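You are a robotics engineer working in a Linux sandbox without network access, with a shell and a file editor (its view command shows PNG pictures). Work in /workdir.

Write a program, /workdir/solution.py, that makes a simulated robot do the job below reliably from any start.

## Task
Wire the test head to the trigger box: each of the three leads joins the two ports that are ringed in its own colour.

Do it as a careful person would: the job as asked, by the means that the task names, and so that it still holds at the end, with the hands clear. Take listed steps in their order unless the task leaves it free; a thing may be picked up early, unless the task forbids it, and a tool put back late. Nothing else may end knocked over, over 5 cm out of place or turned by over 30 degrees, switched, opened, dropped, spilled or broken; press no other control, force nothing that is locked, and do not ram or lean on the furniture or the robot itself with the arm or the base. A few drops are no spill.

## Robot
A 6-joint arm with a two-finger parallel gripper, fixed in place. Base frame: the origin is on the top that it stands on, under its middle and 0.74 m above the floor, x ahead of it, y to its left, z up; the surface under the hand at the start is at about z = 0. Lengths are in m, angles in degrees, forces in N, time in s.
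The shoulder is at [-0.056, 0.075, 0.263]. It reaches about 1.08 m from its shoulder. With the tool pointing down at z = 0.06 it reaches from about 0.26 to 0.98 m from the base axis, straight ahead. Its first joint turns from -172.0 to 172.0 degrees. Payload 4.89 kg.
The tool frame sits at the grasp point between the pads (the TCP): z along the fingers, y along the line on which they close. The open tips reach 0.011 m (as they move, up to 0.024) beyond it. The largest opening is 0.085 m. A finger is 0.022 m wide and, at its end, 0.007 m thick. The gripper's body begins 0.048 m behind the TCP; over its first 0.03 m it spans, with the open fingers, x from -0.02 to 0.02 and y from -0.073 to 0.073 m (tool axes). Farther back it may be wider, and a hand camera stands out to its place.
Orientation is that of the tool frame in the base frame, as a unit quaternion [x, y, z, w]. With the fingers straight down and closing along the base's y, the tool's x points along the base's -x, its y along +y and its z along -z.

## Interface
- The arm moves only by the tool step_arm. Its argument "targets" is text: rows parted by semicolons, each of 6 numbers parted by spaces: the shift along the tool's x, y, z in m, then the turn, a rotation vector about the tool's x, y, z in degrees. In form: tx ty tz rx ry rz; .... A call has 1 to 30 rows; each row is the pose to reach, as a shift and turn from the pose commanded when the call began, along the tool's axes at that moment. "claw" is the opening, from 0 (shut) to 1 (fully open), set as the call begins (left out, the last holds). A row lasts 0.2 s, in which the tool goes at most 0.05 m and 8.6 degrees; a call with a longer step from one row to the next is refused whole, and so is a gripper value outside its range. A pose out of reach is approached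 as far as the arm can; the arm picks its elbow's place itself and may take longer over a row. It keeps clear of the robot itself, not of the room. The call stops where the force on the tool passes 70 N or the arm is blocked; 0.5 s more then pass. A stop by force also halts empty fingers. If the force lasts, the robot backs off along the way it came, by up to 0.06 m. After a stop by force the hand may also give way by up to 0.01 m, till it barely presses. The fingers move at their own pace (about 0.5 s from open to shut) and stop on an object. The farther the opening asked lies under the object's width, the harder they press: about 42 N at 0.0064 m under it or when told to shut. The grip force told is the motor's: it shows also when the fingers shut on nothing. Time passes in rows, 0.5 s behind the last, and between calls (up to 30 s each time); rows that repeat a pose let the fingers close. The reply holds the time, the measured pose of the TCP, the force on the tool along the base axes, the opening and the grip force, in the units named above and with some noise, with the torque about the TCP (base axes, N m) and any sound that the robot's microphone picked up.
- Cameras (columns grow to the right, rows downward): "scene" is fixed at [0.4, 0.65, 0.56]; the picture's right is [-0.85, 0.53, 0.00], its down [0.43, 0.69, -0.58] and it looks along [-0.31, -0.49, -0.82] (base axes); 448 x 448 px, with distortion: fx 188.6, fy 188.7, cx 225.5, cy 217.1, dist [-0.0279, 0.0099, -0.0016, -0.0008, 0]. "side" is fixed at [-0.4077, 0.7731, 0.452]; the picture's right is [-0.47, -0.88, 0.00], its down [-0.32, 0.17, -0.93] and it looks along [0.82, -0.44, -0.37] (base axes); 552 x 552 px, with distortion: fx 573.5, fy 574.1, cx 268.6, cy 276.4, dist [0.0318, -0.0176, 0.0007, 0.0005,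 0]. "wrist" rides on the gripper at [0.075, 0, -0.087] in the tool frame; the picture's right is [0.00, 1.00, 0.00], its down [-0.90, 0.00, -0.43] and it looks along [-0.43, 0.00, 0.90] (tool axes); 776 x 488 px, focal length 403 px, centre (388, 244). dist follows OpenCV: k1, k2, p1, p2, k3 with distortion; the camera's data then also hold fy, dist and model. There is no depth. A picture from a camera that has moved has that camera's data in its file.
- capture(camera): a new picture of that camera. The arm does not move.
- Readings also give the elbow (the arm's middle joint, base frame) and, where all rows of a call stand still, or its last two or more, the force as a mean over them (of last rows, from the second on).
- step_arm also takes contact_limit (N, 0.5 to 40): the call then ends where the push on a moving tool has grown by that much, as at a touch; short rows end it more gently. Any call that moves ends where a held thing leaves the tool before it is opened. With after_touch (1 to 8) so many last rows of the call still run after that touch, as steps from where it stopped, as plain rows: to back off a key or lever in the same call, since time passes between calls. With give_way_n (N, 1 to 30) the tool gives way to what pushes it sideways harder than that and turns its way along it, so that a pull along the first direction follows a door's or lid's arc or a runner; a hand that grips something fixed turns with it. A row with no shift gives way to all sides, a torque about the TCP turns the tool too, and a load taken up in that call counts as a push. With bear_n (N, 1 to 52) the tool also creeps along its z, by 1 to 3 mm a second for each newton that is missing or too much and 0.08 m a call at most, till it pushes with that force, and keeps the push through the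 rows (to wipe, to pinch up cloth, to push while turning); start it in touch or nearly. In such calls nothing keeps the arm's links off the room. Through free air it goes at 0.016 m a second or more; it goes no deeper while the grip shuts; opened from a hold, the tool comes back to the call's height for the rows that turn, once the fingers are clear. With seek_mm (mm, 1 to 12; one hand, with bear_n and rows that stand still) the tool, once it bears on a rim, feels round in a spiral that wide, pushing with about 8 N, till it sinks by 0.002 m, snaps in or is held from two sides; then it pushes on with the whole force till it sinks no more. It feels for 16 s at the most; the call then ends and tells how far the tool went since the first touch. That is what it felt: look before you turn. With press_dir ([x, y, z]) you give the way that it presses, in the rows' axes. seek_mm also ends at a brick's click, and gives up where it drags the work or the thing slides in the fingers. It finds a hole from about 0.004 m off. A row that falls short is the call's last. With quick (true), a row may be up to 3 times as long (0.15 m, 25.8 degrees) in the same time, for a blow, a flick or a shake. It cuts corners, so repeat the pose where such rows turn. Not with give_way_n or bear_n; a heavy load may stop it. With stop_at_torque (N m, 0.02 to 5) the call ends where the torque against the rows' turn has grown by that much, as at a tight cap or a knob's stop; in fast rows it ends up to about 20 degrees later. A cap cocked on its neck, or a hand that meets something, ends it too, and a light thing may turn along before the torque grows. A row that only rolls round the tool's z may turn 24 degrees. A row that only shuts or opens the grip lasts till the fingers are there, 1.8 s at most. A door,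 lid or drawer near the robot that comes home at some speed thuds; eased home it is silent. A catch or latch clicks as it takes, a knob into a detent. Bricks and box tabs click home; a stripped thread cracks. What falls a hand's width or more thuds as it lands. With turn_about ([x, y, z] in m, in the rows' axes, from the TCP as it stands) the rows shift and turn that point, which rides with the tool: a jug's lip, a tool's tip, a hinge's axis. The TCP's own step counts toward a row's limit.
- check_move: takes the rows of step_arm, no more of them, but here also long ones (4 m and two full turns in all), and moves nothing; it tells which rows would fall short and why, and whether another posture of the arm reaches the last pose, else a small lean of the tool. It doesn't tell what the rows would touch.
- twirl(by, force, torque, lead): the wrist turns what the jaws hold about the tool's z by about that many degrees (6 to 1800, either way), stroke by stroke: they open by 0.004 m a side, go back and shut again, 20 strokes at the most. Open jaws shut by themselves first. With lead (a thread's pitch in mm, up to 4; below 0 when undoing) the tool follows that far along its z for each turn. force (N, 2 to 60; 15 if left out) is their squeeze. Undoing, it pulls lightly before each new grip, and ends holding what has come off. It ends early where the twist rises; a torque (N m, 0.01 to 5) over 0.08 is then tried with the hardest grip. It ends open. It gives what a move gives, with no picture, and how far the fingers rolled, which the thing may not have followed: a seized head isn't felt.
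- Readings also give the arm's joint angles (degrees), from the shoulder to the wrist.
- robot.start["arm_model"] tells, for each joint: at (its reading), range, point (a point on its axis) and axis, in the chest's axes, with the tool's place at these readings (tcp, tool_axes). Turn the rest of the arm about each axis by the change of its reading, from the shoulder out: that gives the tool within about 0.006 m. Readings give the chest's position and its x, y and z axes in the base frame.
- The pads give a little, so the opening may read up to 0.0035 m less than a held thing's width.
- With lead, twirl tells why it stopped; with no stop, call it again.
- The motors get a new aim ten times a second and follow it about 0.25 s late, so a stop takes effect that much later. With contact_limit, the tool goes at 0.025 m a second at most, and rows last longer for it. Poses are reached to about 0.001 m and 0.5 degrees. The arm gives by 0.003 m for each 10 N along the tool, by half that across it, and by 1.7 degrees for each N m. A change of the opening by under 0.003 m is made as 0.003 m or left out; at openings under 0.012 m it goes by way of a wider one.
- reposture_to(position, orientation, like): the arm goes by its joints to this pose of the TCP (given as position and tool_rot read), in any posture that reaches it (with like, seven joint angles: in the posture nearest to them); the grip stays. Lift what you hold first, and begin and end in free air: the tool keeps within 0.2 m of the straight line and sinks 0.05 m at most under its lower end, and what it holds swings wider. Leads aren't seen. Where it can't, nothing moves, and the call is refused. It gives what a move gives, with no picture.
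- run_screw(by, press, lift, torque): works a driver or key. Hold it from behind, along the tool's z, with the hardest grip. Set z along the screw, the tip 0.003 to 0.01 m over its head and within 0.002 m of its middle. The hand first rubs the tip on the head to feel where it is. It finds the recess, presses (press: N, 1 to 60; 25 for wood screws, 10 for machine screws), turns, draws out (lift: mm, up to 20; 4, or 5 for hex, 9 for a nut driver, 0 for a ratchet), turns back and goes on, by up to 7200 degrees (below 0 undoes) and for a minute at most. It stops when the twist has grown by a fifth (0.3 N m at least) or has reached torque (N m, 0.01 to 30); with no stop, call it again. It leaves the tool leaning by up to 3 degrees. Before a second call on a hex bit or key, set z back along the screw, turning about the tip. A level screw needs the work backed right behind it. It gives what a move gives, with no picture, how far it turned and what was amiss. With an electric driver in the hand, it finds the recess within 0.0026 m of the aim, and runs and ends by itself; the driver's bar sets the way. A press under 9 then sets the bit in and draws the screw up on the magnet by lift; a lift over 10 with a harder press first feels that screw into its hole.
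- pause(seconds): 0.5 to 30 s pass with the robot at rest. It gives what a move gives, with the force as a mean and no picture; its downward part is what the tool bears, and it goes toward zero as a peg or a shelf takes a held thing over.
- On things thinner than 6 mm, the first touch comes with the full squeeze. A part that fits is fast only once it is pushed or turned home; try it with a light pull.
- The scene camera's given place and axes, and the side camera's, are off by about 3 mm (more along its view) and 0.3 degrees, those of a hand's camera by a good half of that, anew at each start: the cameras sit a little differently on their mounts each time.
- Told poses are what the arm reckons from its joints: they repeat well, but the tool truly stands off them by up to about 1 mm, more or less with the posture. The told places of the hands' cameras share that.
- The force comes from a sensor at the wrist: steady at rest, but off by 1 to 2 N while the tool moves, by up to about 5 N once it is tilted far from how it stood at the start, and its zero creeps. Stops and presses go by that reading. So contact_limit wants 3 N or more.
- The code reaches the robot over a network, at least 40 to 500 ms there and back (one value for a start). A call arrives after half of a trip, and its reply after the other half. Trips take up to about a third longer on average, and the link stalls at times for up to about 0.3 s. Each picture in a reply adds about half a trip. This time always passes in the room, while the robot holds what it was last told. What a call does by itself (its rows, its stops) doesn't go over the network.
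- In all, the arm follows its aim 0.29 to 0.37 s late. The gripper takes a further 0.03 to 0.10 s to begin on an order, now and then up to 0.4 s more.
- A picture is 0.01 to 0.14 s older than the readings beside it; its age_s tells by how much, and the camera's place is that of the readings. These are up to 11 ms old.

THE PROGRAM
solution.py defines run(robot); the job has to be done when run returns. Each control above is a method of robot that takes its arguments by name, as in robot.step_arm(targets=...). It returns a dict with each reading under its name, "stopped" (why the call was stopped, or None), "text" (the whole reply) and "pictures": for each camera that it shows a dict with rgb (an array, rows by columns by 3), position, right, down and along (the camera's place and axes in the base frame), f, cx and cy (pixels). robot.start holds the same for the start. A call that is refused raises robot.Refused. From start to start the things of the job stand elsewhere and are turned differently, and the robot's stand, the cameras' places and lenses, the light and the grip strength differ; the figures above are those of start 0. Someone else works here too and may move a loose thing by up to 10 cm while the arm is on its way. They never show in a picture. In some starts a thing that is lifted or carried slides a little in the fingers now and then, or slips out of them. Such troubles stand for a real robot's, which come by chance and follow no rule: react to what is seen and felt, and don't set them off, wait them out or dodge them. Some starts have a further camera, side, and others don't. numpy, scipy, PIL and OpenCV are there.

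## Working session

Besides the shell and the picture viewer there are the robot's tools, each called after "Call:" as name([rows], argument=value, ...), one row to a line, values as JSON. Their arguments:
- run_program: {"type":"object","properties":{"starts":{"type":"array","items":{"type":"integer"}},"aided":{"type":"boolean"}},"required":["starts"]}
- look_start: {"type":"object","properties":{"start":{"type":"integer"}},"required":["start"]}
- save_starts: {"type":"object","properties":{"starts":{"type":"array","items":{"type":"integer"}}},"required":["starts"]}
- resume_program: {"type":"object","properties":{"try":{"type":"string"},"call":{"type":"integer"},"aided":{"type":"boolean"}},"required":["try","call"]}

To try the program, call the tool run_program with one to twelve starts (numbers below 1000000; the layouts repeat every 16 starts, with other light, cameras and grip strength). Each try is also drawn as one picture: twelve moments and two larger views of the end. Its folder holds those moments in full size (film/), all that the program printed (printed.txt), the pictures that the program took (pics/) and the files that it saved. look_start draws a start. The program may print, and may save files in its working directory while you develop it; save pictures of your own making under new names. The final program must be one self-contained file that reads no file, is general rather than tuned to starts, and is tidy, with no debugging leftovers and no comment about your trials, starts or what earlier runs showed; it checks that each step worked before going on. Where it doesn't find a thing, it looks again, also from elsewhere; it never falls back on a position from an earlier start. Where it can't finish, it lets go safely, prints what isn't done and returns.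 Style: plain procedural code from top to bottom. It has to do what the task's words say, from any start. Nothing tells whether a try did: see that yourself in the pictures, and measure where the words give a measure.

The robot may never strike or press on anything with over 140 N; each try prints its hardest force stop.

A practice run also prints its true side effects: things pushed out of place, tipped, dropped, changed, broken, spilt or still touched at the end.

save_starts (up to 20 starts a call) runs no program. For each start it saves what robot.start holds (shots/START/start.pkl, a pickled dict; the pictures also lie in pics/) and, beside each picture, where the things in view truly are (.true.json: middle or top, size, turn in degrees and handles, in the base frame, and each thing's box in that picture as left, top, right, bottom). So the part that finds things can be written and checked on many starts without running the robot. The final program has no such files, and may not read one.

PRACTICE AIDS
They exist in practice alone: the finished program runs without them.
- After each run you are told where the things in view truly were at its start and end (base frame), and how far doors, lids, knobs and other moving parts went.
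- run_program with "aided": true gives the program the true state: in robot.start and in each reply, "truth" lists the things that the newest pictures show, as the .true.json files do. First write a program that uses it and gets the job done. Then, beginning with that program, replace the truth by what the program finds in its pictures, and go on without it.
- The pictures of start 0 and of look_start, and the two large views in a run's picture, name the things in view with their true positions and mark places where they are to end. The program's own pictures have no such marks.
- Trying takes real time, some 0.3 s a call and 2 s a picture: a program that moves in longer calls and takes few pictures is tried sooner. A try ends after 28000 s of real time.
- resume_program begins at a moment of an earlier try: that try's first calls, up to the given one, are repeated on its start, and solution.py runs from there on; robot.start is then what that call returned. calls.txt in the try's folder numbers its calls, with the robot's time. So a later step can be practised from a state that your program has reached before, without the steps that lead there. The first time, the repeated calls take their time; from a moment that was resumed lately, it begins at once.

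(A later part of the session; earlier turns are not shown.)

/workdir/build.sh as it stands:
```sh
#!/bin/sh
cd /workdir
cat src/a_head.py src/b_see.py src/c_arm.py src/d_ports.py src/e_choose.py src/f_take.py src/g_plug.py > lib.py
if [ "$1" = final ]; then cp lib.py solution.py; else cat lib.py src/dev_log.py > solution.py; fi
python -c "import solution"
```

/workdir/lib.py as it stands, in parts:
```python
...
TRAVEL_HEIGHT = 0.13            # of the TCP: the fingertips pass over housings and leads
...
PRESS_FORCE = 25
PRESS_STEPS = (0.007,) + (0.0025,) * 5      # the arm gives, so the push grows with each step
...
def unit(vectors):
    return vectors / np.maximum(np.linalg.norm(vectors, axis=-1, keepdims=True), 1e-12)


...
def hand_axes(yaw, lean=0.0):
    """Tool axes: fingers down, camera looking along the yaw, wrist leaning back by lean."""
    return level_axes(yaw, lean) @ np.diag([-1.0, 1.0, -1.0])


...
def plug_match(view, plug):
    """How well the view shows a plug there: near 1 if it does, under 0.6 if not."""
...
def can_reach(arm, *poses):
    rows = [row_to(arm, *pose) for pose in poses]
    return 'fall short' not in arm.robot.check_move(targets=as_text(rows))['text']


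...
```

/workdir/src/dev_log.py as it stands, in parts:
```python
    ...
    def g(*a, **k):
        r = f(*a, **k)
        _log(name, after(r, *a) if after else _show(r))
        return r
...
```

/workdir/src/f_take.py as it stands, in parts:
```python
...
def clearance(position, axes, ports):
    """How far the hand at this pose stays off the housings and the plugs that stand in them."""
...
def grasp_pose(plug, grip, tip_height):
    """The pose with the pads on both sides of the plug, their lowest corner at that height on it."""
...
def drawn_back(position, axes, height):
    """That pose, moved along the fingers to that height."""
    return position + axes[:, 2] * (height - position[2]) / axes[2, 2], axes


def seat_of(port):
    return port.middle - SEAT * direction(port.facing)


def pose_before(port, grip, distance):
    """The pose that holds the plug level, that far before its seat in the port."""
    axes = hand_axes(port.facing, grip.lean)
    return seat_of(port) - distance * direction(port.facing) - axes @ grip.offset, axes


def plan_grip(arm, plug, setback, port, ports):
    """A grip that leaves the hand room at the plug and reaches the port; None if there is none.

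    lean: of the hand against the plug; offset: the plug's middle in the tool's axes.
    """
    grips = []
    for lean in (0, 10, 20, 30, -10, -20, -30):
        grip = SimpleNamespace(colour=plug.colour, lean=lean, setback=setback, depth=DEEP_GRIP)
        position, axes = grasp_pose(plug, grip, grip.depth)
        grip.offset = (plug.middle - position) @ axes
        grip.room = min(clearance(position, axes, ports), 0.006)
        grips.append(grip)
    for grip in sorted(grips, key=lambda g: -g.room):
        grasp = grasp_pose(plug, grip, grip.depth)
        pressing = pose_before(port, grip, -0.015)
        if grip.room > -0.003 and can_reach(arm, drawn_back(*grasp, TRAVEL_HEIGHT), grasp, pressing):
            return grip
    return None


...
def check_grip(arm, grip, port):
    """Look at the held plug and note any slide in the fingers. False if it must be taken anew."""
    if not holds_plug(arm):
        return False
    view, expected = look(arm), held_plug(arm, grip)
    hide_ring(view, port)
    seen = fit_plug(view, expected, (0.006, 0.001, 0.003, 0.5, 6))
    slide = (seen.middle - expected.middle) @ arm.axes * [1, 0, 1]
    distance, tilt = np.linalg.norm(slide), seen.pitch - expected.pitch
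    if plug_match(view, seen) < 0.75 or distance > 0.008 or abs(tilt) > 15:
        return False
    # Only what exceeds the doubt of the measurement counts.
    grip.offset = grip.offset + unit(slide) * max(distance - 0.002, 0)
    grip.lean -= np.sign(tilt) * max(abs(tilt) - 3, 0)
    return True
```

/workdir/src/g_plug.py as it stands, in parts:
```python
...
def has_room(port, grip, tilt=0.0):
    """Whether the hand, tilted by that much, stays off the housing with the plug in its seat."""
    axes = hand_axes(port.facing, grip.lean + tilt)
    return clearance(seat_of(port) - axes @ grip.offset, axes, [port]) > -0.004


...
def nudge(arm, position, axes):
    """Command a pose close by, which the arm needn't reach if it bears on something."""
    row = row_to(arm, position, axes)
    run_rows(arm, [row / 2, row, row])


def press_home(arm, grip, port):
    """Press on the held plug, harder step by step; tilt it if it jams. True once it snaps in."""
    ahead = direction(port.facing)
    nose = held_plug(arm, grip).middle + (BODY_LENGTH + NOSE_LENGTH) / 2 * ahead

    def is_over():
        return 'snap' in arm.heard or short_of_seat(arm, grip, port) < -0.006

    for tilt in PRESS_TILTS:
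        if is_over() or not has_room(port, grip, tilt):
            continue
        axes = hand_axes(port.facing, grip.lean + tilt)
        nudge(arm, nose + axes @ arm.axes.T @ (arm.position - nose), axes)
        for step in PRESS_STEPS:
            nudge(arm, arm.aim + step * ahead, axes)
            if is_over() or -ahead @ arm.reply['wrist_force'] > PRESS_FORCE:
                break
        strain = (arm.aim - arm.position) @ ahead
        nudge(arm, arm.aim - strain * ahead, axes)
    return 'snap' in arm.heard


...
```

View /workdir/v/b.png

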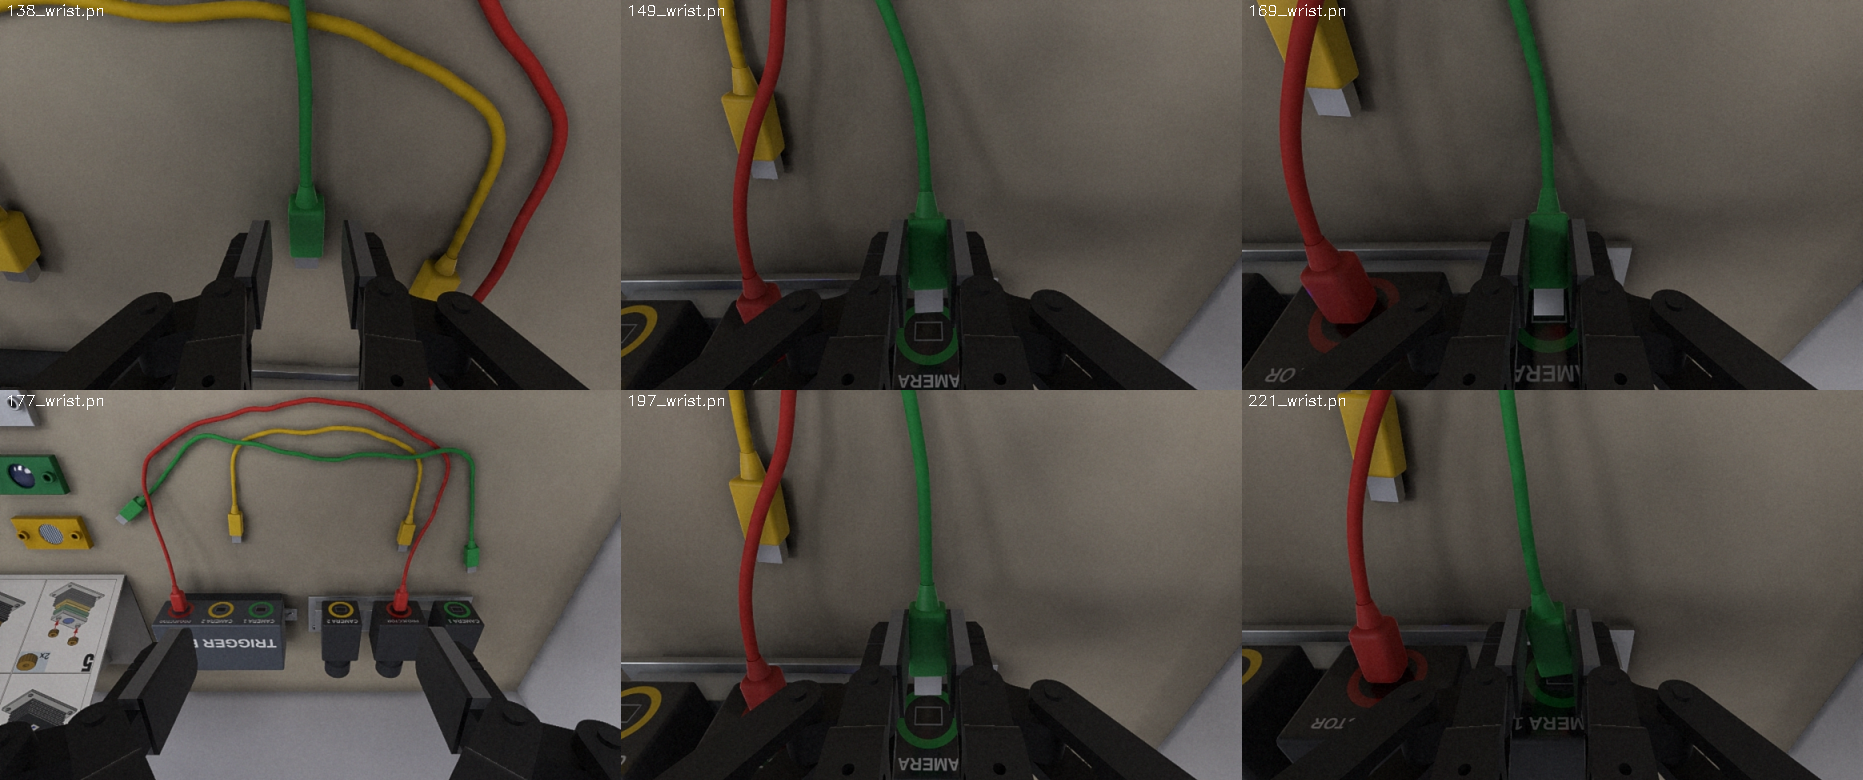

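```bash
cd /workdir && cat > t_seek.py <<'EOF'
import glob, re, sys, numpy as np
rows=[]
for d in sum([sorted(glob.glob(f'runs/{r}_*')) for r in sys.argv[1:]], []):
    try: L=open(d+'/log.txt').read().split('\n')
    except Exception: continue
    cur={}
    for l in L:
        if ' choose ' in l: cur={'d':d[5:], 'port':l.split()[-1]}
        m=re.search(r'in hand \[(.*?)\] pitch (\S+)', l)
        if m: cur['ih']=[float(x) for x in m.group(1).split()]+[float(m.group(2))]
        m=re.search(r'take grip\(lean (\S+).*depth (\S+)\)', l)
        if m: cur['lean']=m.group(1); cur['depth']=m.group(2)
        m=re.search(r'went: \[(.*?)\]', l)
        if m: cur['went']=[round(1000*float(x),1) for x in m.group(1).split(',')]
        m=re.search(r'enter_port (\S+) off \[(.*?)\]', l)
        if m: cur['enter']=m.group(1); cur['off']=[float(x) for x in m.group(2).split()]
        m=re.search(r'press_home (\S+) off \[(.*?)\] rot \[(.*?)\] F \[.*?\] (.*)', l)
        if m and 'ih' in cur and 'press' not in cur:
            cur['press']=m.group(1); cur['poff']=[float(x) for x in m.group(2).split()]; cur['n']=len(m.group(4).split()); rows.append(cur)
print(len(rows), 'presses', sum('went' in r for r in rows), 'seeks', sum(r['press']!='True' for r in rows), 'failed')
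for c in ('red','green','yellow'):
    R=[r for r in rows if c in r['port']]
    ih=np.array([r['ih'] for r in R])
    print(c, len(R), 'seeks', sum('went' in r for r in R), 'ih median', np.median(ih,0), 'mad', np.median(abs(ih-np.median(ih,0)),0)*1.48, 'n', np.bincount([r['n'] for r in R]))
for r in rows:
    if 'went' in r or r['press']!='True' or r['n']>12: print(r['d'], r['port'], r['lean'], r['depth'], 'ih', r['ih'], 'off', r['off'], r['press'], r['poff'], r['n'], 'seek' if 'went' in r else '')
EOF
python t_seek.py 024 027 028
```

```text
218 presses 110 seeks 2 failed
red 72 seeks 27 ih median [ 0.6   0.   -0.15 -1.15] mad [0.592 0.74  0.962 1.998] n [ 0  0  0 25 28 19]
green 74 seeks 45 ih median [ 0.8   0.   -0.7  -0.85] mad [0.74  0.444 0.888 2.516] n [ 0  0  0 22 15 19  6  3  1  1  2  1  0  0  1  1  1  0  0  1]
yellow 72 seeks 38 ih median [ 1.55  0.1  -1.5   0.3 ] mad [0.814 0.592 1.036 1.554] n [ 0  0  0 24 12 34  0  2]
024_start112 [green1] 0 0.006 ih [1.8, 0.2, -1.3, -1.9] off [-4.8, -0.8, -0.5] True [0.2, -0.1, -1.8] 4 seek
024_start112 [red1] 0 0.0015 ih [0.0, 0.8, 1.2, -4.1] off [-5.3, -0.7, 0.5] True [-0.7, -0.5, -0.8] 3 seek
024_start112 [green0] 0 0.0015 ih [2.1, 0.5, -2.0, -2.8] off [-3.8, -1.0, -0.3] True [0.2, -0.5, -1.3] 3 seek
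024_start113 [red1] 0 0.0015 ih [0.9, 0.8, -0.8, -1.2] off [-3.8, -1.9, -0.3] True [-0.0, -0.7, -1.4] 3 seek
024_start113 [green0] 10 0.0015 ih [-0.2, 1.0, 0.1, 0.1] off [-3.9, -0.7, -0.6] True [0.6, -0.4, -1.5] 4 seek
024_start113 [yellow0] 0 0.006 ih [1.0, 0.9, -0.8, -0.0] off [-3.9, -0.9, -0.5] True [-0.1, -0.1, -1.7] 5 seek
024_start113 [green1] 0 0.006 ih [1.0, 0.8, 0.1, -2.2] off [-4.3, 0.1, -0.3] True [-0.9, 0.0, -1.1] 3 seek
024_start114 [green0] 0 0.0015 ih [0.2, 0.2, -0.2, -3.9] off [-4.6, 0.3, 0.6] True [0.8, 0.3, -0.6] 4 seek
024_start115 [red0] 0 0.0015 ih [0.8, -0.3, -0.1, -2.3] off [-5.5, 0.8, 0.3] True [-1.4, 0.3, -0.3] 3 seek
024_start115 [green0] 0 0.006 ih [0.2, 0.2, 0.1, -5.1] off [-4.9, 0.6, -0.1] True [0.0, 0.4, -1.3] 5 seek
024_start115 [yellow1] 0 0.0015 ih [1.2, -0.2, -0.8, -2.3] off [-5.3, -0.4, -0.3] True [-0.9, 0.4, -1.5] 5 seek
024_start115 [red1] 0 0.0015 ih [0.5, -0.0, -0.6, -3.0] off [-5.2, 0.2, 1.5] True [-1.5, 0.4, 0.2] 3 seek
024_start116 [green0] 0 0.0015 ih [1.1, -0.3, -0.9, -1.0] off [-5.1, 0.9, -0.3] True [-0.1, 1.1, -1.3] 4 seek
024_start116 [green1] 0 0.006 ih [1.2, -0.4, -0.9, -0.9] off [-5.7, 0.6, 0.5] True [-1.5, 0.6, -0.3] 3 seek
024_start116 [yellow0] 0 0.006 ih [4.1, -0.5, -0.7, 4.0] off [-5.5, 0.4, -2.5] True [-0.0, 0.9, -3.0] 5 seek
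024_start116 [green1] 0 0.0015 ih [0.9, -0.3, -0.6, -2.6] off [-5.6, 0.6, 0.4] True [-1.2, 0.5, -0.3] 3 seek
024_start117 [red1] 0 0.0015 ih [-0.7, -0.5, 1.2, -5.1] off [-4.4, 0.5, 0.0] True [0.0, 0.6, -1.2] 3 seek
024_start117 [yellow1] 0 0.0015 ih [1.1, -0.6, -1.6, -0.7] off [-4.3, 1.4, -0.6] True [0.2, 1.2, -1.3] 5 seek
024_start117 [green1] 0 0.0015 ih [-0.2, -0.3, -0.1, -2.4] off [-4.5, 1.0, 0.2] True [0.2, 0.7, -0.7] 3 seek
024_start117 [red0] 0 0.0015 ih [-0.9, -0.3, 2.0, -4.9] off [-5.0, 1.0, -0.2] True [-0.8, 0.8, -1.1] 3 seek
024_start118 [green1] 0 0.0015 ih [0.4, -0.0, -0.2, -0.3] off [-4.9, -0.5, 0.4] True [-0.6, -0.4, -0.5] 3 seek
024_start118 [yellow0] 0 0.0015 ih [2.2, 0.3, -2.4, 2.5] off [-3.8, -0.8, -0.1] True [0.1, -0.5, -1.2] 3 seek
024_start118 [yellow1] 0 0.0015 ih [2.1, 0.3, -1.8, 0.5] off [-5.1, -0.4, 0.6] True [-1.2, -0.2, -0.5] 3 seek
024_start118 [red1] 0 0.0015 ih [1.1, 0.0, -1.3, 0.2] off [-4.7, -0.8, 1.3] True [-0.3, -0.3, 0.1] 3 seek
024_start119 [green0] 0 0.0015 ih [1.3, 0.3, -1.5, -1.6] off [-5.0, -0.4, 0.6] True [-0.9, -0.4, -0.3] 3 seek
024_start119 [red0] 0 0.006 ih [0.6, 0.7, -0.1, -2.7] off [-4.6, -0.3, 3.2] True [-0.3, -0.3, 2.1] 3 seek
024_start119 [yellow1] 0 0.006 ih [2.1, 0.4, -2.4, 0.8] off [-6.6, -0.3, 1.8] True [-0.2, -0.4, 0.1] 4 seek
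024_start119 [green1] 30 0.0015 ih [2.4, 1.0, -1.1, -0.2] off [-4.0, -1.3, 0.5] True [-0.0, -0.5, -0.9] 3 seek
024_start120 [yellow1] 0 0.0015 ih [0.8, -1.0, -1.1, 0.7] off [-5.3, 0.6, 0.4] True [-1.1, 0.7, -0.7] 3 seek
024_start120 [red1] 0 0.0015 ih [0.2, -1.3, 0.6, -1.9] off [-4.4, 1.4, -0.3] True [-0.3, 1.1, -1.3] 3 seek
024_start120 [yellow0] 0 0.0015 ih [0.3, -1.2, -0.0, 0.4] off [-4.7, 1.1, -1.2] True [-0.8, 1.0, -2.2] 3 seek
024_start120 [green0] 20 0.0015 ih [2.3, -1.4, -1.0, 1.1] off [-3.7, 1.3, -0.6] True [1.3, 1.2, -1.8] 4 seek
024_start121 [green0] 10 0.0015 ih [0.1, 0.6, 1.4, -7.3] off [-6.6, -0.6, -0.6] True [3.4, -0.1, -3.4] 15 
024_start121 [yellow1] 10 0.0015 ih [1.0, 0.8, -0.6, 0.5] off [-5.5, -0.4, 0.3] True [0.6, -0.7, -0.6] 4 seek
024_start122 [yellow0] 0 0.0015 ih [1.3, -1.2, -1.3, 2.1] off [-5.0, 1.1, -0.3] True [-1.4, 1.5, -1.3] 3 seek
024_start122 [red0] 0 0.0015 ih [0.7, -1.3, -0.1, -1.8] off [-4.6, 1.7, 0.3] True [-1.5, 1.2, -1.1] 3 seek
024_start122 [green0] 0 0.0015 ih [-0.1, -1.3, -0.2, 1.1] off [-6.2, 1.5, -1.8] True [1.1, 1.1, -0.5] 9 seek
024_start122 [yellow1] 0 0.006 ih [1.9, -1.2, -1.2, 0.1] off [-6.3, 1.6, 0.7] True [-0.4, 1.4, -0.2] 4 seek
024_start122 [green1] 20 0.0015 ih [0.4, -1.1, -0.1, 1.1] off [-4.8, 1.5, -0.1] True [-0.8, 1.7, -0.4] 3 seek
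024_start123 [green0] 0 0.0015 ih [0.2, 0.5, 0.4, -3.5] off [-4.7, -0.1, -0.2] True [-0.2, -0.3, -1.4] 4 seek
024_start123 [yellow1] 0 0.0015 ih [1.7, 0.5, -1.5, 0.4] off [-5.6, -0.4, 0.6] True [-1.3, -0.5, -0.6] 3 seek
024_start123 [green1] 0 0.0015 ih [0.2, 0.6, 0.4, -3.2] off [-5.2, -0.9, 0.9] True [-0.7, -0.6, -0.3] 3 seek
024_start123 [yellow0] 0 0.0015 ih [1.5, 0.5, -1.7, 0.6] off [-4.5, -0.7, 0.6] True [-1.1, -0.5, -0.7] 3 seek
027_start1028 [red0] 0 0.0015 ih [0.6, -0.7, -0.3, 0.1] off [-4.2, 1.1, -0.5] True [-0.5, 1.2, -1.4] 3 seek
027_start1028 [green1] 0 0.0015 ih [0.7, -0.5, -1.2, 1.4] off [-4.0, 0.7, -0.2] True [0.4, 1.3, -1.1] 3 seek
027_start1028 [green0] 0 0.0015 ih [0.6, -0.4, -0.9, 1.0] off [-3.6, 1.1, -0.6] True [1.5, 1.4, -1.9] 4 seek
027_start1028 [yellow1] 10 0.0015 ih [1.4, -0.5, -0.7, 1.1] off [-4.3, 1.2, -0.5] True [-0.4, 1.3, -1.2] 3 seek
027_start1028 [yellow0] 0 0.006 ih [6.6, -0.4, -0.9, 1.1] off [-5.0, 1.2, -1.0] True [0.7, 1.2, -1.9] 4 seek
027_start124 [yellow0] 0 0.006 ih [1.1, -0.8, -0.6, -2.0] off [-5.6, 0.2, -0.4] True [-0.5, 0.4, -1.2] 4 seek
027_start124 [red1] 0 0.0015 ih [1.2, -0.5, -0.1, -1.7] off [-5.4, 1.0, 0.3] True [-1.1, 0.3, -0.7] 3 seek
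027_start125 [red1] 0 0.006 ih [2.5, -0.4, -0.6, 0.0] off [-5.9, 0.4, 0.4] True [-1.5, 0.3, -0.6] 3 seek
027_start125 [yellow1] 0 0.0015 ih [2.8, 0.3, -2.6, -0.0] off [-5.2, 0.5, -0.2] True [-1.1, 0.6, -0.8] 3 seek
027_start125 [green1] 0 0.0015 ih [-2.7, -0.3, 5.1, -4.1] off [-4.8, 0.1, -0.4] True [0.6, 0.1, -1.3] 4 seek
027_start126 [green0] 10 0.0015 ih [-0.6, -0.1, 1.3, -7.0] off [-5.4, -0.0, -0.2] True [3.7, 0.4, -3.8] 16 
027_start126 [yellow1] 0 0.0015 ih [1.6, 0.4, -1.0, 2.0] off [-5.4, -0.5, 0.2] True [-1.0, 0.1, -0.9] 3 seek
027_start127 [green0] 0 0.0015 ih [0.5, -0.9, -0.3, -0.8] off [-4.0, 1.2, 0.0] True [0.1, 1.1, -1.1] 3 seek
027_start127 [green1] 0 0.006 ih [0.3, -0.8, -0.7, -0.3] off [-4.5, 1.1, 0.9] True [0.2, 1.1, -0.3] 3 seek
027_start127 [yellow1] 0 0.0015 ih [1.1, -0.8, -1.6, 0.1] off [-4.9, 1.2, 0.1] True [-0.3, 1.1, -0.4] 3 seek
027_start127 [red1] 0 0.0015 ih [1.0, -0.7, -1.3, 1.7] off [-4.1, 1.4, 1.3] True [-0.1, 1.1, -0.4] 3 seek
027_start127 [red0] 0 0.006 ih [1.6, -0.5, -1.4, 1.1] off [-5.0, 1.6, 0.1] True [-1.1, 1.0, -0.6] 3 seek
027_start2049 [yellow0] 0 0.0015 ih [1.4, -0.3, -1.1, -1.8] off [-5.0, 0.2, 0.5] True [-0.8, 1.0, -0.7] 3 seek
027_start2049 [green1] 0 0.006 ih [5.2, -0.8, 0.6, 9.1] off [-8.2, 0.7, -6.9] True [0.9, 0.8, -5.1] 11 seek
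027_start3074 [green1] 0 0.0015 ih [0.7, 0.8, -1.0, -0.7] off [-5.4, 0.5, 0.9] True [-1.1, 0.2, 0.3] 3 seek
027_start3074 [red1] 0 0.0015 ih [0.9, 0.4, -0.0, -2.2] off [-5.5, 0.0, 0.5] True [-1.8, -0.3, -0.3] 3 seek
027_start4099 [red0] 0 0.0015 ih [0.9, 0.2, 0.0, -3.6] off [-5.7, -0.6, 1.2] True [-1.8, -0.1, -0.4] 3 seek
027_start4099 [green1] 0 0.0015 ih [1.1, 0.1, -1.3, -2.8] off [-5.8, -0.1, 1.4] True [-0.8, 0.0, 0.2] 3 seek
027_start4099 [green0] 0 0.006 ih [0.7, 0.5, -0.9, -5.6] off [-5.4, -0.0, 0.6] True [-0.9, 0.2, -0.5] 5 seek
027_start5125 [yellow1] 0 0.0015 ih [-0.6, 0.1, 0.5, -4.3] off [-3.7, 0.8, -0.9] True [0.6, 0.3, -1.9] 4 seek
027_start5125 [green0] 0 0.0015 ih [-0.0, -0.2, 0.7, -7.5] off [-5.2, 0.9, 0.0] True [1.6, 0.7, -1.3] 5 seek
027_start6150 [green1] 0 0.006 ih [0.8, 0.2, -0.9, -2.0] off [-5.0, 0.8, 1.3] True [-1.0, 0.3, -0.3] 3 seek
027_start7175 [red0] 0 0.006 ih [1.4, 0.6, -1.1, 0.2] off [-5.7, -0.5, 0.7] True [-1.5, -0.5, -0.3] 3 seek
027_start7175 [green1] 30 0.0015 ih [3.7, 0.6, -1.7, 0.4] off [-3.0, 0.1, 0.1] True [1.5, 0.3, -0.8] 3 seek
027_start8202 [green0] 0 0.0015 ih [1.5, 1.0, -1.5, -0.7] off [-4.3, -0.9, -0.2] True [0.7, -0.8, -1.3] 4 seek
027_start8202 [green1] 0 0.0015 ih [0.8, 1.2, -1.1, 0.4] off [-4.3, -0.9, 0.4] True [-0.1, -1.1, -0.4] 3 seek
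027_start8202 [red1] 0 0.0015 ih [0.4, 1.1, 0.3, -2.2] off [-4.4, -0.5, 0.2] True [-0.1, -1.1, -0.7] 3 seek
027_start8202 [yellow1] 0 0.006 ih [6.8, 1.1, -3.0, 2.9] off [-4.8, -0.5, -1.8] True [0.8, -0.7, -2.6] 4 seek
027_start8202 [yellow0] 0 0.0015 ih [0.2, 1.1, -1.3, -1.0] off [-4.0, -1.4, 0.1] True [1.0, -1.2, -0.9] 4 seek
028_start208 [yellow1] 0 0.0015 ih [1.7, 0.6, -2.0, 2.4] off [-5.6, -0.5, -1.8] True [-1.1, -0.7, -0.5] 7 seek
028_start208 [green1] 0 0.006 ih [1.1, 0.9, -1.6, -0.1] off [-5.2, -0.4, 0.4] True [-0.7, -0.7, -0.9] 4 seek
028_start208 [yellow0] 0 0.0015 ih [1.3, 0.3, -1.6, 1.3] off [-5.1, -0.0, 0.1] True [-0.9, -0.3, -1.0] 3 seek
028_start208 [green0] 0 0.0015 ih [2.1, 0.8, -1.8, -0.1] off [-5.0, -0.6, -0.1] True [0.4, -1.0, -1.4] 4 seek
028_start209 [green0] 10 0.0015 ih [0.8, 0.2, -1.5, 4.7] off [-6.6, 0.2, -8.3] False [-2.9, -0.2, -15.6] 14 seek
028_start209 [green0] 10 0.0015 ih [1.8, 0.3, -3.3, 10.3] off [-6.9, -0.8, 0.7] False [-7.0, -6.2, -0.3] 19 seek
028_start209 [green1] 0 0.006 ih [1.1, 0.1, -1.7, 3.2] off [-6.4, 0.4, -0.8] True [-0.8, -0.0, 0.3] 8 seek
028_start209 [yellow0] 0 0.006 ih [1.3, -0.2, -1.8, -2.0] off [-4.7, -0.2, 0.1] True [-0.5, 0.1, -1.1] 3 seek
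028_start210 [yellow0] 0 0.0015 ih [2.4, 0.1, -2.8, 2.9] off [-4.1, 0.8, -0.6] True [-0.2, 0.8, -1.6] 3 seek
028_start210 [red0] 0 0.0015 ih [0.5, 0.0, -0.2, -1.6] off [-5.6, 0.7, 0.8] True [-1.1, 0.5, 0.1] 4 seek
028_start210 [yellow1] 0 0.0015 ih [1.8, -0.1, -2.2, -0.0] off [-4.9, 0.7, 0.5] True [-0.8, 0.8, -0.4] 3 seek
028_start210 [green1] 0 0.0015 ih [3.0, 0.0, -2.7, 3.2] off [-3.8, 0.5, -0.8] True [0.1, 0.3, -1.7] 3 seek
028_start210 [red1] 0 0.0015 ih [0.9, -0.4, 0.2, -2.6] off [-5.6, 0.4, 1.3] True [-1.2, 0.5, -0.2] 3 seek
028_start210 [green0] 0 0.0015 ih [1.3, -0.3, -1.6, -2.1] off [-5.3, 0.2, 0.8] True [-0.2, 0.5, -0.3] 4 seek
028_start211 [green0] 0 0.006 ih [0.7, 1.4, -0.2, -3.9] off [-4.8, -1.0, 0.8] True [0.6, -0.8, -0.7] 4 seek
028_start211 [yellow1] 0 0.0015 ih [0.2, 1.5, -0.1, -2.5] off [-4.8, -0.8, 0.3] True [-0.8, -1.0, -0.8] 3 seek
028_start211 [green1] 30 0.0015 ih [1.3, 1.3, -0.7, -1.0] off [-3.7, -1.0, 0.1] True [0.7, -1.2, -0.8] 3 seek
028_start211 [red1] 0 0.0015 ih [0.0, 1.0, 1.3, -4.9] off [-5.0, -0.7, -0.7] True [-0.7, -0.9, -1.5] 3 seek
028_start211 [yellow0] 10 0.0015 ih [0.8, 1.1, 0.2, -0.8] off [-4.8, -0.5, -0.3] True [-0.5, -0.5, -1.2] 3 seek
028_start212 [yellow0] 0 0.006 ih [5.1, -0.3, -1.4, 5.2] off [-4.7, 0.7, -1.8] True [-0.4, 0.8, -2.6] 3 seek
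028_start213 [red1] 0 0.0015 ih [1.4, -0.2, -0.7, -1.1] off [-5.9, 0.6, 0.8] True [-2.5, 0.4, 0.3] 3 seek
028_start213 [red0] 0 0.006 ih [2.1, -0.1, -1.4, 0.3] off [-5.6, 0.5, 1.1] True [-0.9, 0.3, 0.3] 4 seek
028_start213 [green1] 0 0.006 ih [0.2, -0.3, -1.0, -2.1] off [-4.4, 1.0, 0.4] True [-0.8, 0.4, -0.1] 3 seek
028_start214 [green0] 10 0.0015 ih [1.2, -0.1, -0.8, 1.2] off [-4.2, 0.2, 0.2] True [0.7, 0.2, -1.2] 4 seek
028_start215 [yellow1] 0 0.006 ih [0.8, -0.4, 0.6, -3.7] off [-5.4, -0.2, 0.5] True [-1.3, -0.4, -1.0] 3 seek
028_start216 [yellow1] 0 0.0015 ih [1.0, -0.2, -1.6, 0.9] off [-4.2, 0.6, -0.2] True [-0.4, 0.6, -1.1] 3 seek
028_start216 [yellow0] 0 0.0015 ih [0.7, -0.6, -0.8, -0.6] off [-3.6, 0.6, -0.3] True [0.5, 0.5, -1.0] 3 seek
028_start218 [yellow1] 0 0.0015 ih [1.4, 0.8, -2.1, -1.6] off [-6.7, -0.1, 1.1] True [-0.5, -0.3, 0.1] 4 seek
028_start218 [green1] 10 0.006 ih [1.0, 0.7, -1.1, -0.6] off [-5.2, -0.9, 2.2] True [-1.2, 0.0, 0.5] 3 seek
028_start218 [yellow0] 0 0.0015 ih [2.2, 0.5, -2.4, -2.3] off [-4.6, -0.5, 0.2] True [-0.5, -0.6, -1.4] 3 seek
028_start218 [red0] 0 0.0015 ih [0.3, 0.5, 0.1, -2.1] off [-6.1, -0.4, 0.2] True [-0.9, -0.4, -0.8] 3 seek
028_start221 [red1] 0 0.006 ih [2.6, -0.8, -2.2, -0.2] off [-3.8, 1.1, -1.0] True [0.4, 0.4, -1.7] 3 seek
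028_start221 [yellow0] 0 0.0015 ih [2.5, -0.7, -2.4, 1.2] off [-4.1, 0.3, -0.4] True [-0.4, 0.7, -1.3] 3 seek
028_start222 [red1] 0 0.0015 ih [0.4, -0.1, 0.1, -3.0] off [-5.1, 0.1, 0.8] True [-1.0, 0.2, -0.0] 3 seek
028_start222 [green0] 10 0.0015 ih [2.1, 0.3, -1.4, -0.8] off [-5.1, 0.6, 0.8] True [0.8, 0.4, -0.6] 6 seek
```

```bash
cd /workdir && cat > t_seek2.py <<'EOF'
import sys, io, contextlib
sys.argv=['x','024','027','028']
with contextlib.redirect_stdout(io.StringIO()): exec(open('t_seek.py').read())
R=[r for r in rows if r['press']=='True']
ih=np.array([r['ih'] for r in R]); off=np.array([r['off'] for r in R]); poff=np.array([r['poff'] for r in R]); seek=np.array(['went' in r for r in R])
print('lateral: std', poff[:,1].std(), 'fit', np.polyfit(ih[:,1], poff[:,1], 1), 'resid', (poff[:,1]+ih[:,1]).std())
print('seek rate by |ih_y|', [(a, round(seek[(abs(ih[:,1])>=a)&(abs(ih[:,1])<a+.3)].mean(),2)) for a in (0,.3,.6,.9)])
s=ih[:,[0,2]]; d=np.linalg.norm(s,axis=1,keepdims=True)
old=s/np.maximum(d,1e-9)*np.maximum(d-2,0)
dead=lambda x,a,b: x-np.clip(x,a,b)
oldn=old[:,1]+21*np.radians(dead(ih[:,3],-3,3))
true=oldn-off[:,2]      # how much higher the nose truly was
sight=np.array([.6,-.8]); along=s@sight; perp=s@[.8,.6]
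print('old', off[seek,2].mean(), off[seek,2].std())
for a,b in ((-2,2),(-3,3),(-1.5,3),(-4,4)):
  for p in (1,2,3,5):
    new=.6*perp-.8*dead(along,a,b)+21*np.radians(dead(ih[:,3],-p,p))
    e=(new-true)[seek]; print(a,b,p, 'mean %.2f std %.2f p95 %.2f'%(e.mean(), e.std(), np.percentile(abs(e),95)))
A=np.c_[np.ones(len(R)),along,perp,ih[:,3]][seek]
c=np.linalg.lstsq(A,true[seek],rcond=None)[0]; print(c,(A@c-true[seek]).std())
EOF
python t_seek2.py
```

```text
lateral: std 0.5937602428543974 fit [-0.80235949  0.17222903] resid 0.3558917681223941
seek rate by |ih_y| [(0, np.float64(0.36)), (0.3, np.float64(0.54)), (0.6, np.float64(0.49)), (0.9, np.float64(0.68))]
old 0.06851851851851849 1.0667229280429946
-2 2 1 mean 0.17 std 0.87 p95 1.69
-2 2 2 mean 0.27 std 0.91 p95 1.59
-2 2 3 mean 0.32 std 0.96 p95 1.78
-2 2 5 mean 0.37 std 1.03 p95 1.84
-3 3 1 mean 0.31 std 0.92 p95 1.84
-3 3 2 mean 0.41 std 0.92 p95 1.81
-3 3 3 mean 0.46 std 0.95 p95 1.86
-3 3 5 mean 0.51 std 0.99 p95 1.88
-1.5 3 1 mean 0.33 std 0.90 p95 1.83
-1.5 3 2 mean 0.43 std 0.90 p95 1.81
-1.5 3 3 mean 0.48 std 0.93 p95 1.86
-1.5 3 5 mean 0.52 std 0.99 p95 1.88
-4 4 1 mean 0.36 std 0.99 p95 2.07
-4 4 2 mean 0.46 std 0.97 p95 2.06
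-4 4 3 mean 0.51 std 0.98 p95 1.93
-4 4 5 mean 0.56 std 1.02 p95 1.93
[ 0.55953694 -0.61159401  0.663213    0.40967872] 0.8315976583378805
```

```bash
cd /workdir && cp -r src src_bak_028 && python - <<'EOF'
import re
def sub(f, a, b):
    s=open(f).read(); assert s.count(a)==1, (f,a,s.count(a)); open(f,'w').write(s.replace(a,b))
f='src/f_take.py'
sub(f, '''def pose_before(port, grip, distance):
    """The pose that holds the plug level, that far before its seat in the port."""
    axes = hand_axes(port.facing, grip.lean)
''', '''def pose_before(port, grip, distance, tilt=0.0):
    """The pose that holds the plug that far before its seat in the port, nose up by the tilt."""
    axes = hand_axes(port.facing, grip.lean + tilt)
''')
sub(f, '''    for grip in sorted(grips, key=lambda g: -g.room):
        grasp = grasp_pose(plug, grip, grip.depth)
        pressing = pose_before(port, grip, -0.015)
        if grip.room > -0.003 and can_reach(arm, drawn_back(*grasp, TRAVEL_HEIGHT), grasp, pressing):
            return grip
''', '''    for spare_tilt, grip in itertools.product((-10, 0), sorted(grips, key=lambda g: -g.room)):
        grasp = grasp_pose(plug, grip, grip.depth)
        presses = [pose_before(port, grip, -0.015, tilt) for tilt in (0, spare_tilt)]
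        if grip.room > -0.003 and can_reach(arm, drawn_back(*grasp, TRAVEL_HEIGHT), grasp, *presses):
            return grip
''')
sub(f, '''    slide = (seen.middle - expected.middle) @ arm.axes * [1, 0, 1]
    distance, tilt = np.linalg.norm(slide), seen.pitch - expected.pitch
    if plug_match(view, seen) < 0.75 or distance > 0.008 or abs(tilt) > 15:
        return False
    # Only what exceeds the doubt of the measurement counts.
    grip.offset = grip.offset + unit(slide) * max(distance - 0.002, 0)
    grip.lean -= np.sign(tilt) * max(abs(tilt) - 3, 0)
''', '''    slide, tilt = seen.middle - expected.middle, seen.pitch - expected.pitch
    if plug_match(view, seen) < 0.75 or np.linalg.norm(slide) > 0.008 or abs(tilt) > 15:
        return False
    # Distance from the camera and tilt are seen less well: only what exceeds the doubt counts.
    sight = unit(expected.middle - view.eye)
    grip.offset = grip.offset + (slide - sight * np.clip(slide @ sight, -0.002, 0.002)) @ arm.axes
    grip.lean -= tilt - np.clip(tilt, -2, 2)
''')
f='src/g_plug.py'
sub(f, '''    axes = hand_axes(port.facing, grip.lean + tilt)
    return clearance(seat_of(port) - axes @ grip.offset, axes, [port]) > -0.004
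''', '''    return clearance(*pose_before(port, grip, 0.0, tilt), [port]) > -0.004
''')
sub(f, '''        if is_over() or not has_room(port, grip, tilt):
            continue
        axes = hand_axes(port.facing, grip.lean + tilt)
        nudge(arm, nose + axes @ arm.axes.T @ (arm.position - nose), axes)
        for step in PRESS_STEPS:
            nudge(arm, arm.aim + step * ahead, axes)
            if is_over() or -ahead @ arm.reply['wrist_force'] > PRESS_FORCE:
                break
''', '''        farthest, axes = pose_before(port, grip, -0.013, tilt)
        if is_over() or not (has_room(port, grip, tilt) and can_reach(arm, (farthest, axes))):
            continue
        nudge(arm, nose + axes @ arm.axes.T @ (arm.position - nose), axes)
        for step in PRESS_STEPS:
            nudge(arm, arm.aim + step * ahead, axes)
            if is_over() or np.linalg.norm(arm.reply['wrist_force']) > PRESS_FORCE:
                break
''')
EOF
./build.sh && echo ok
```

```text
ok
```

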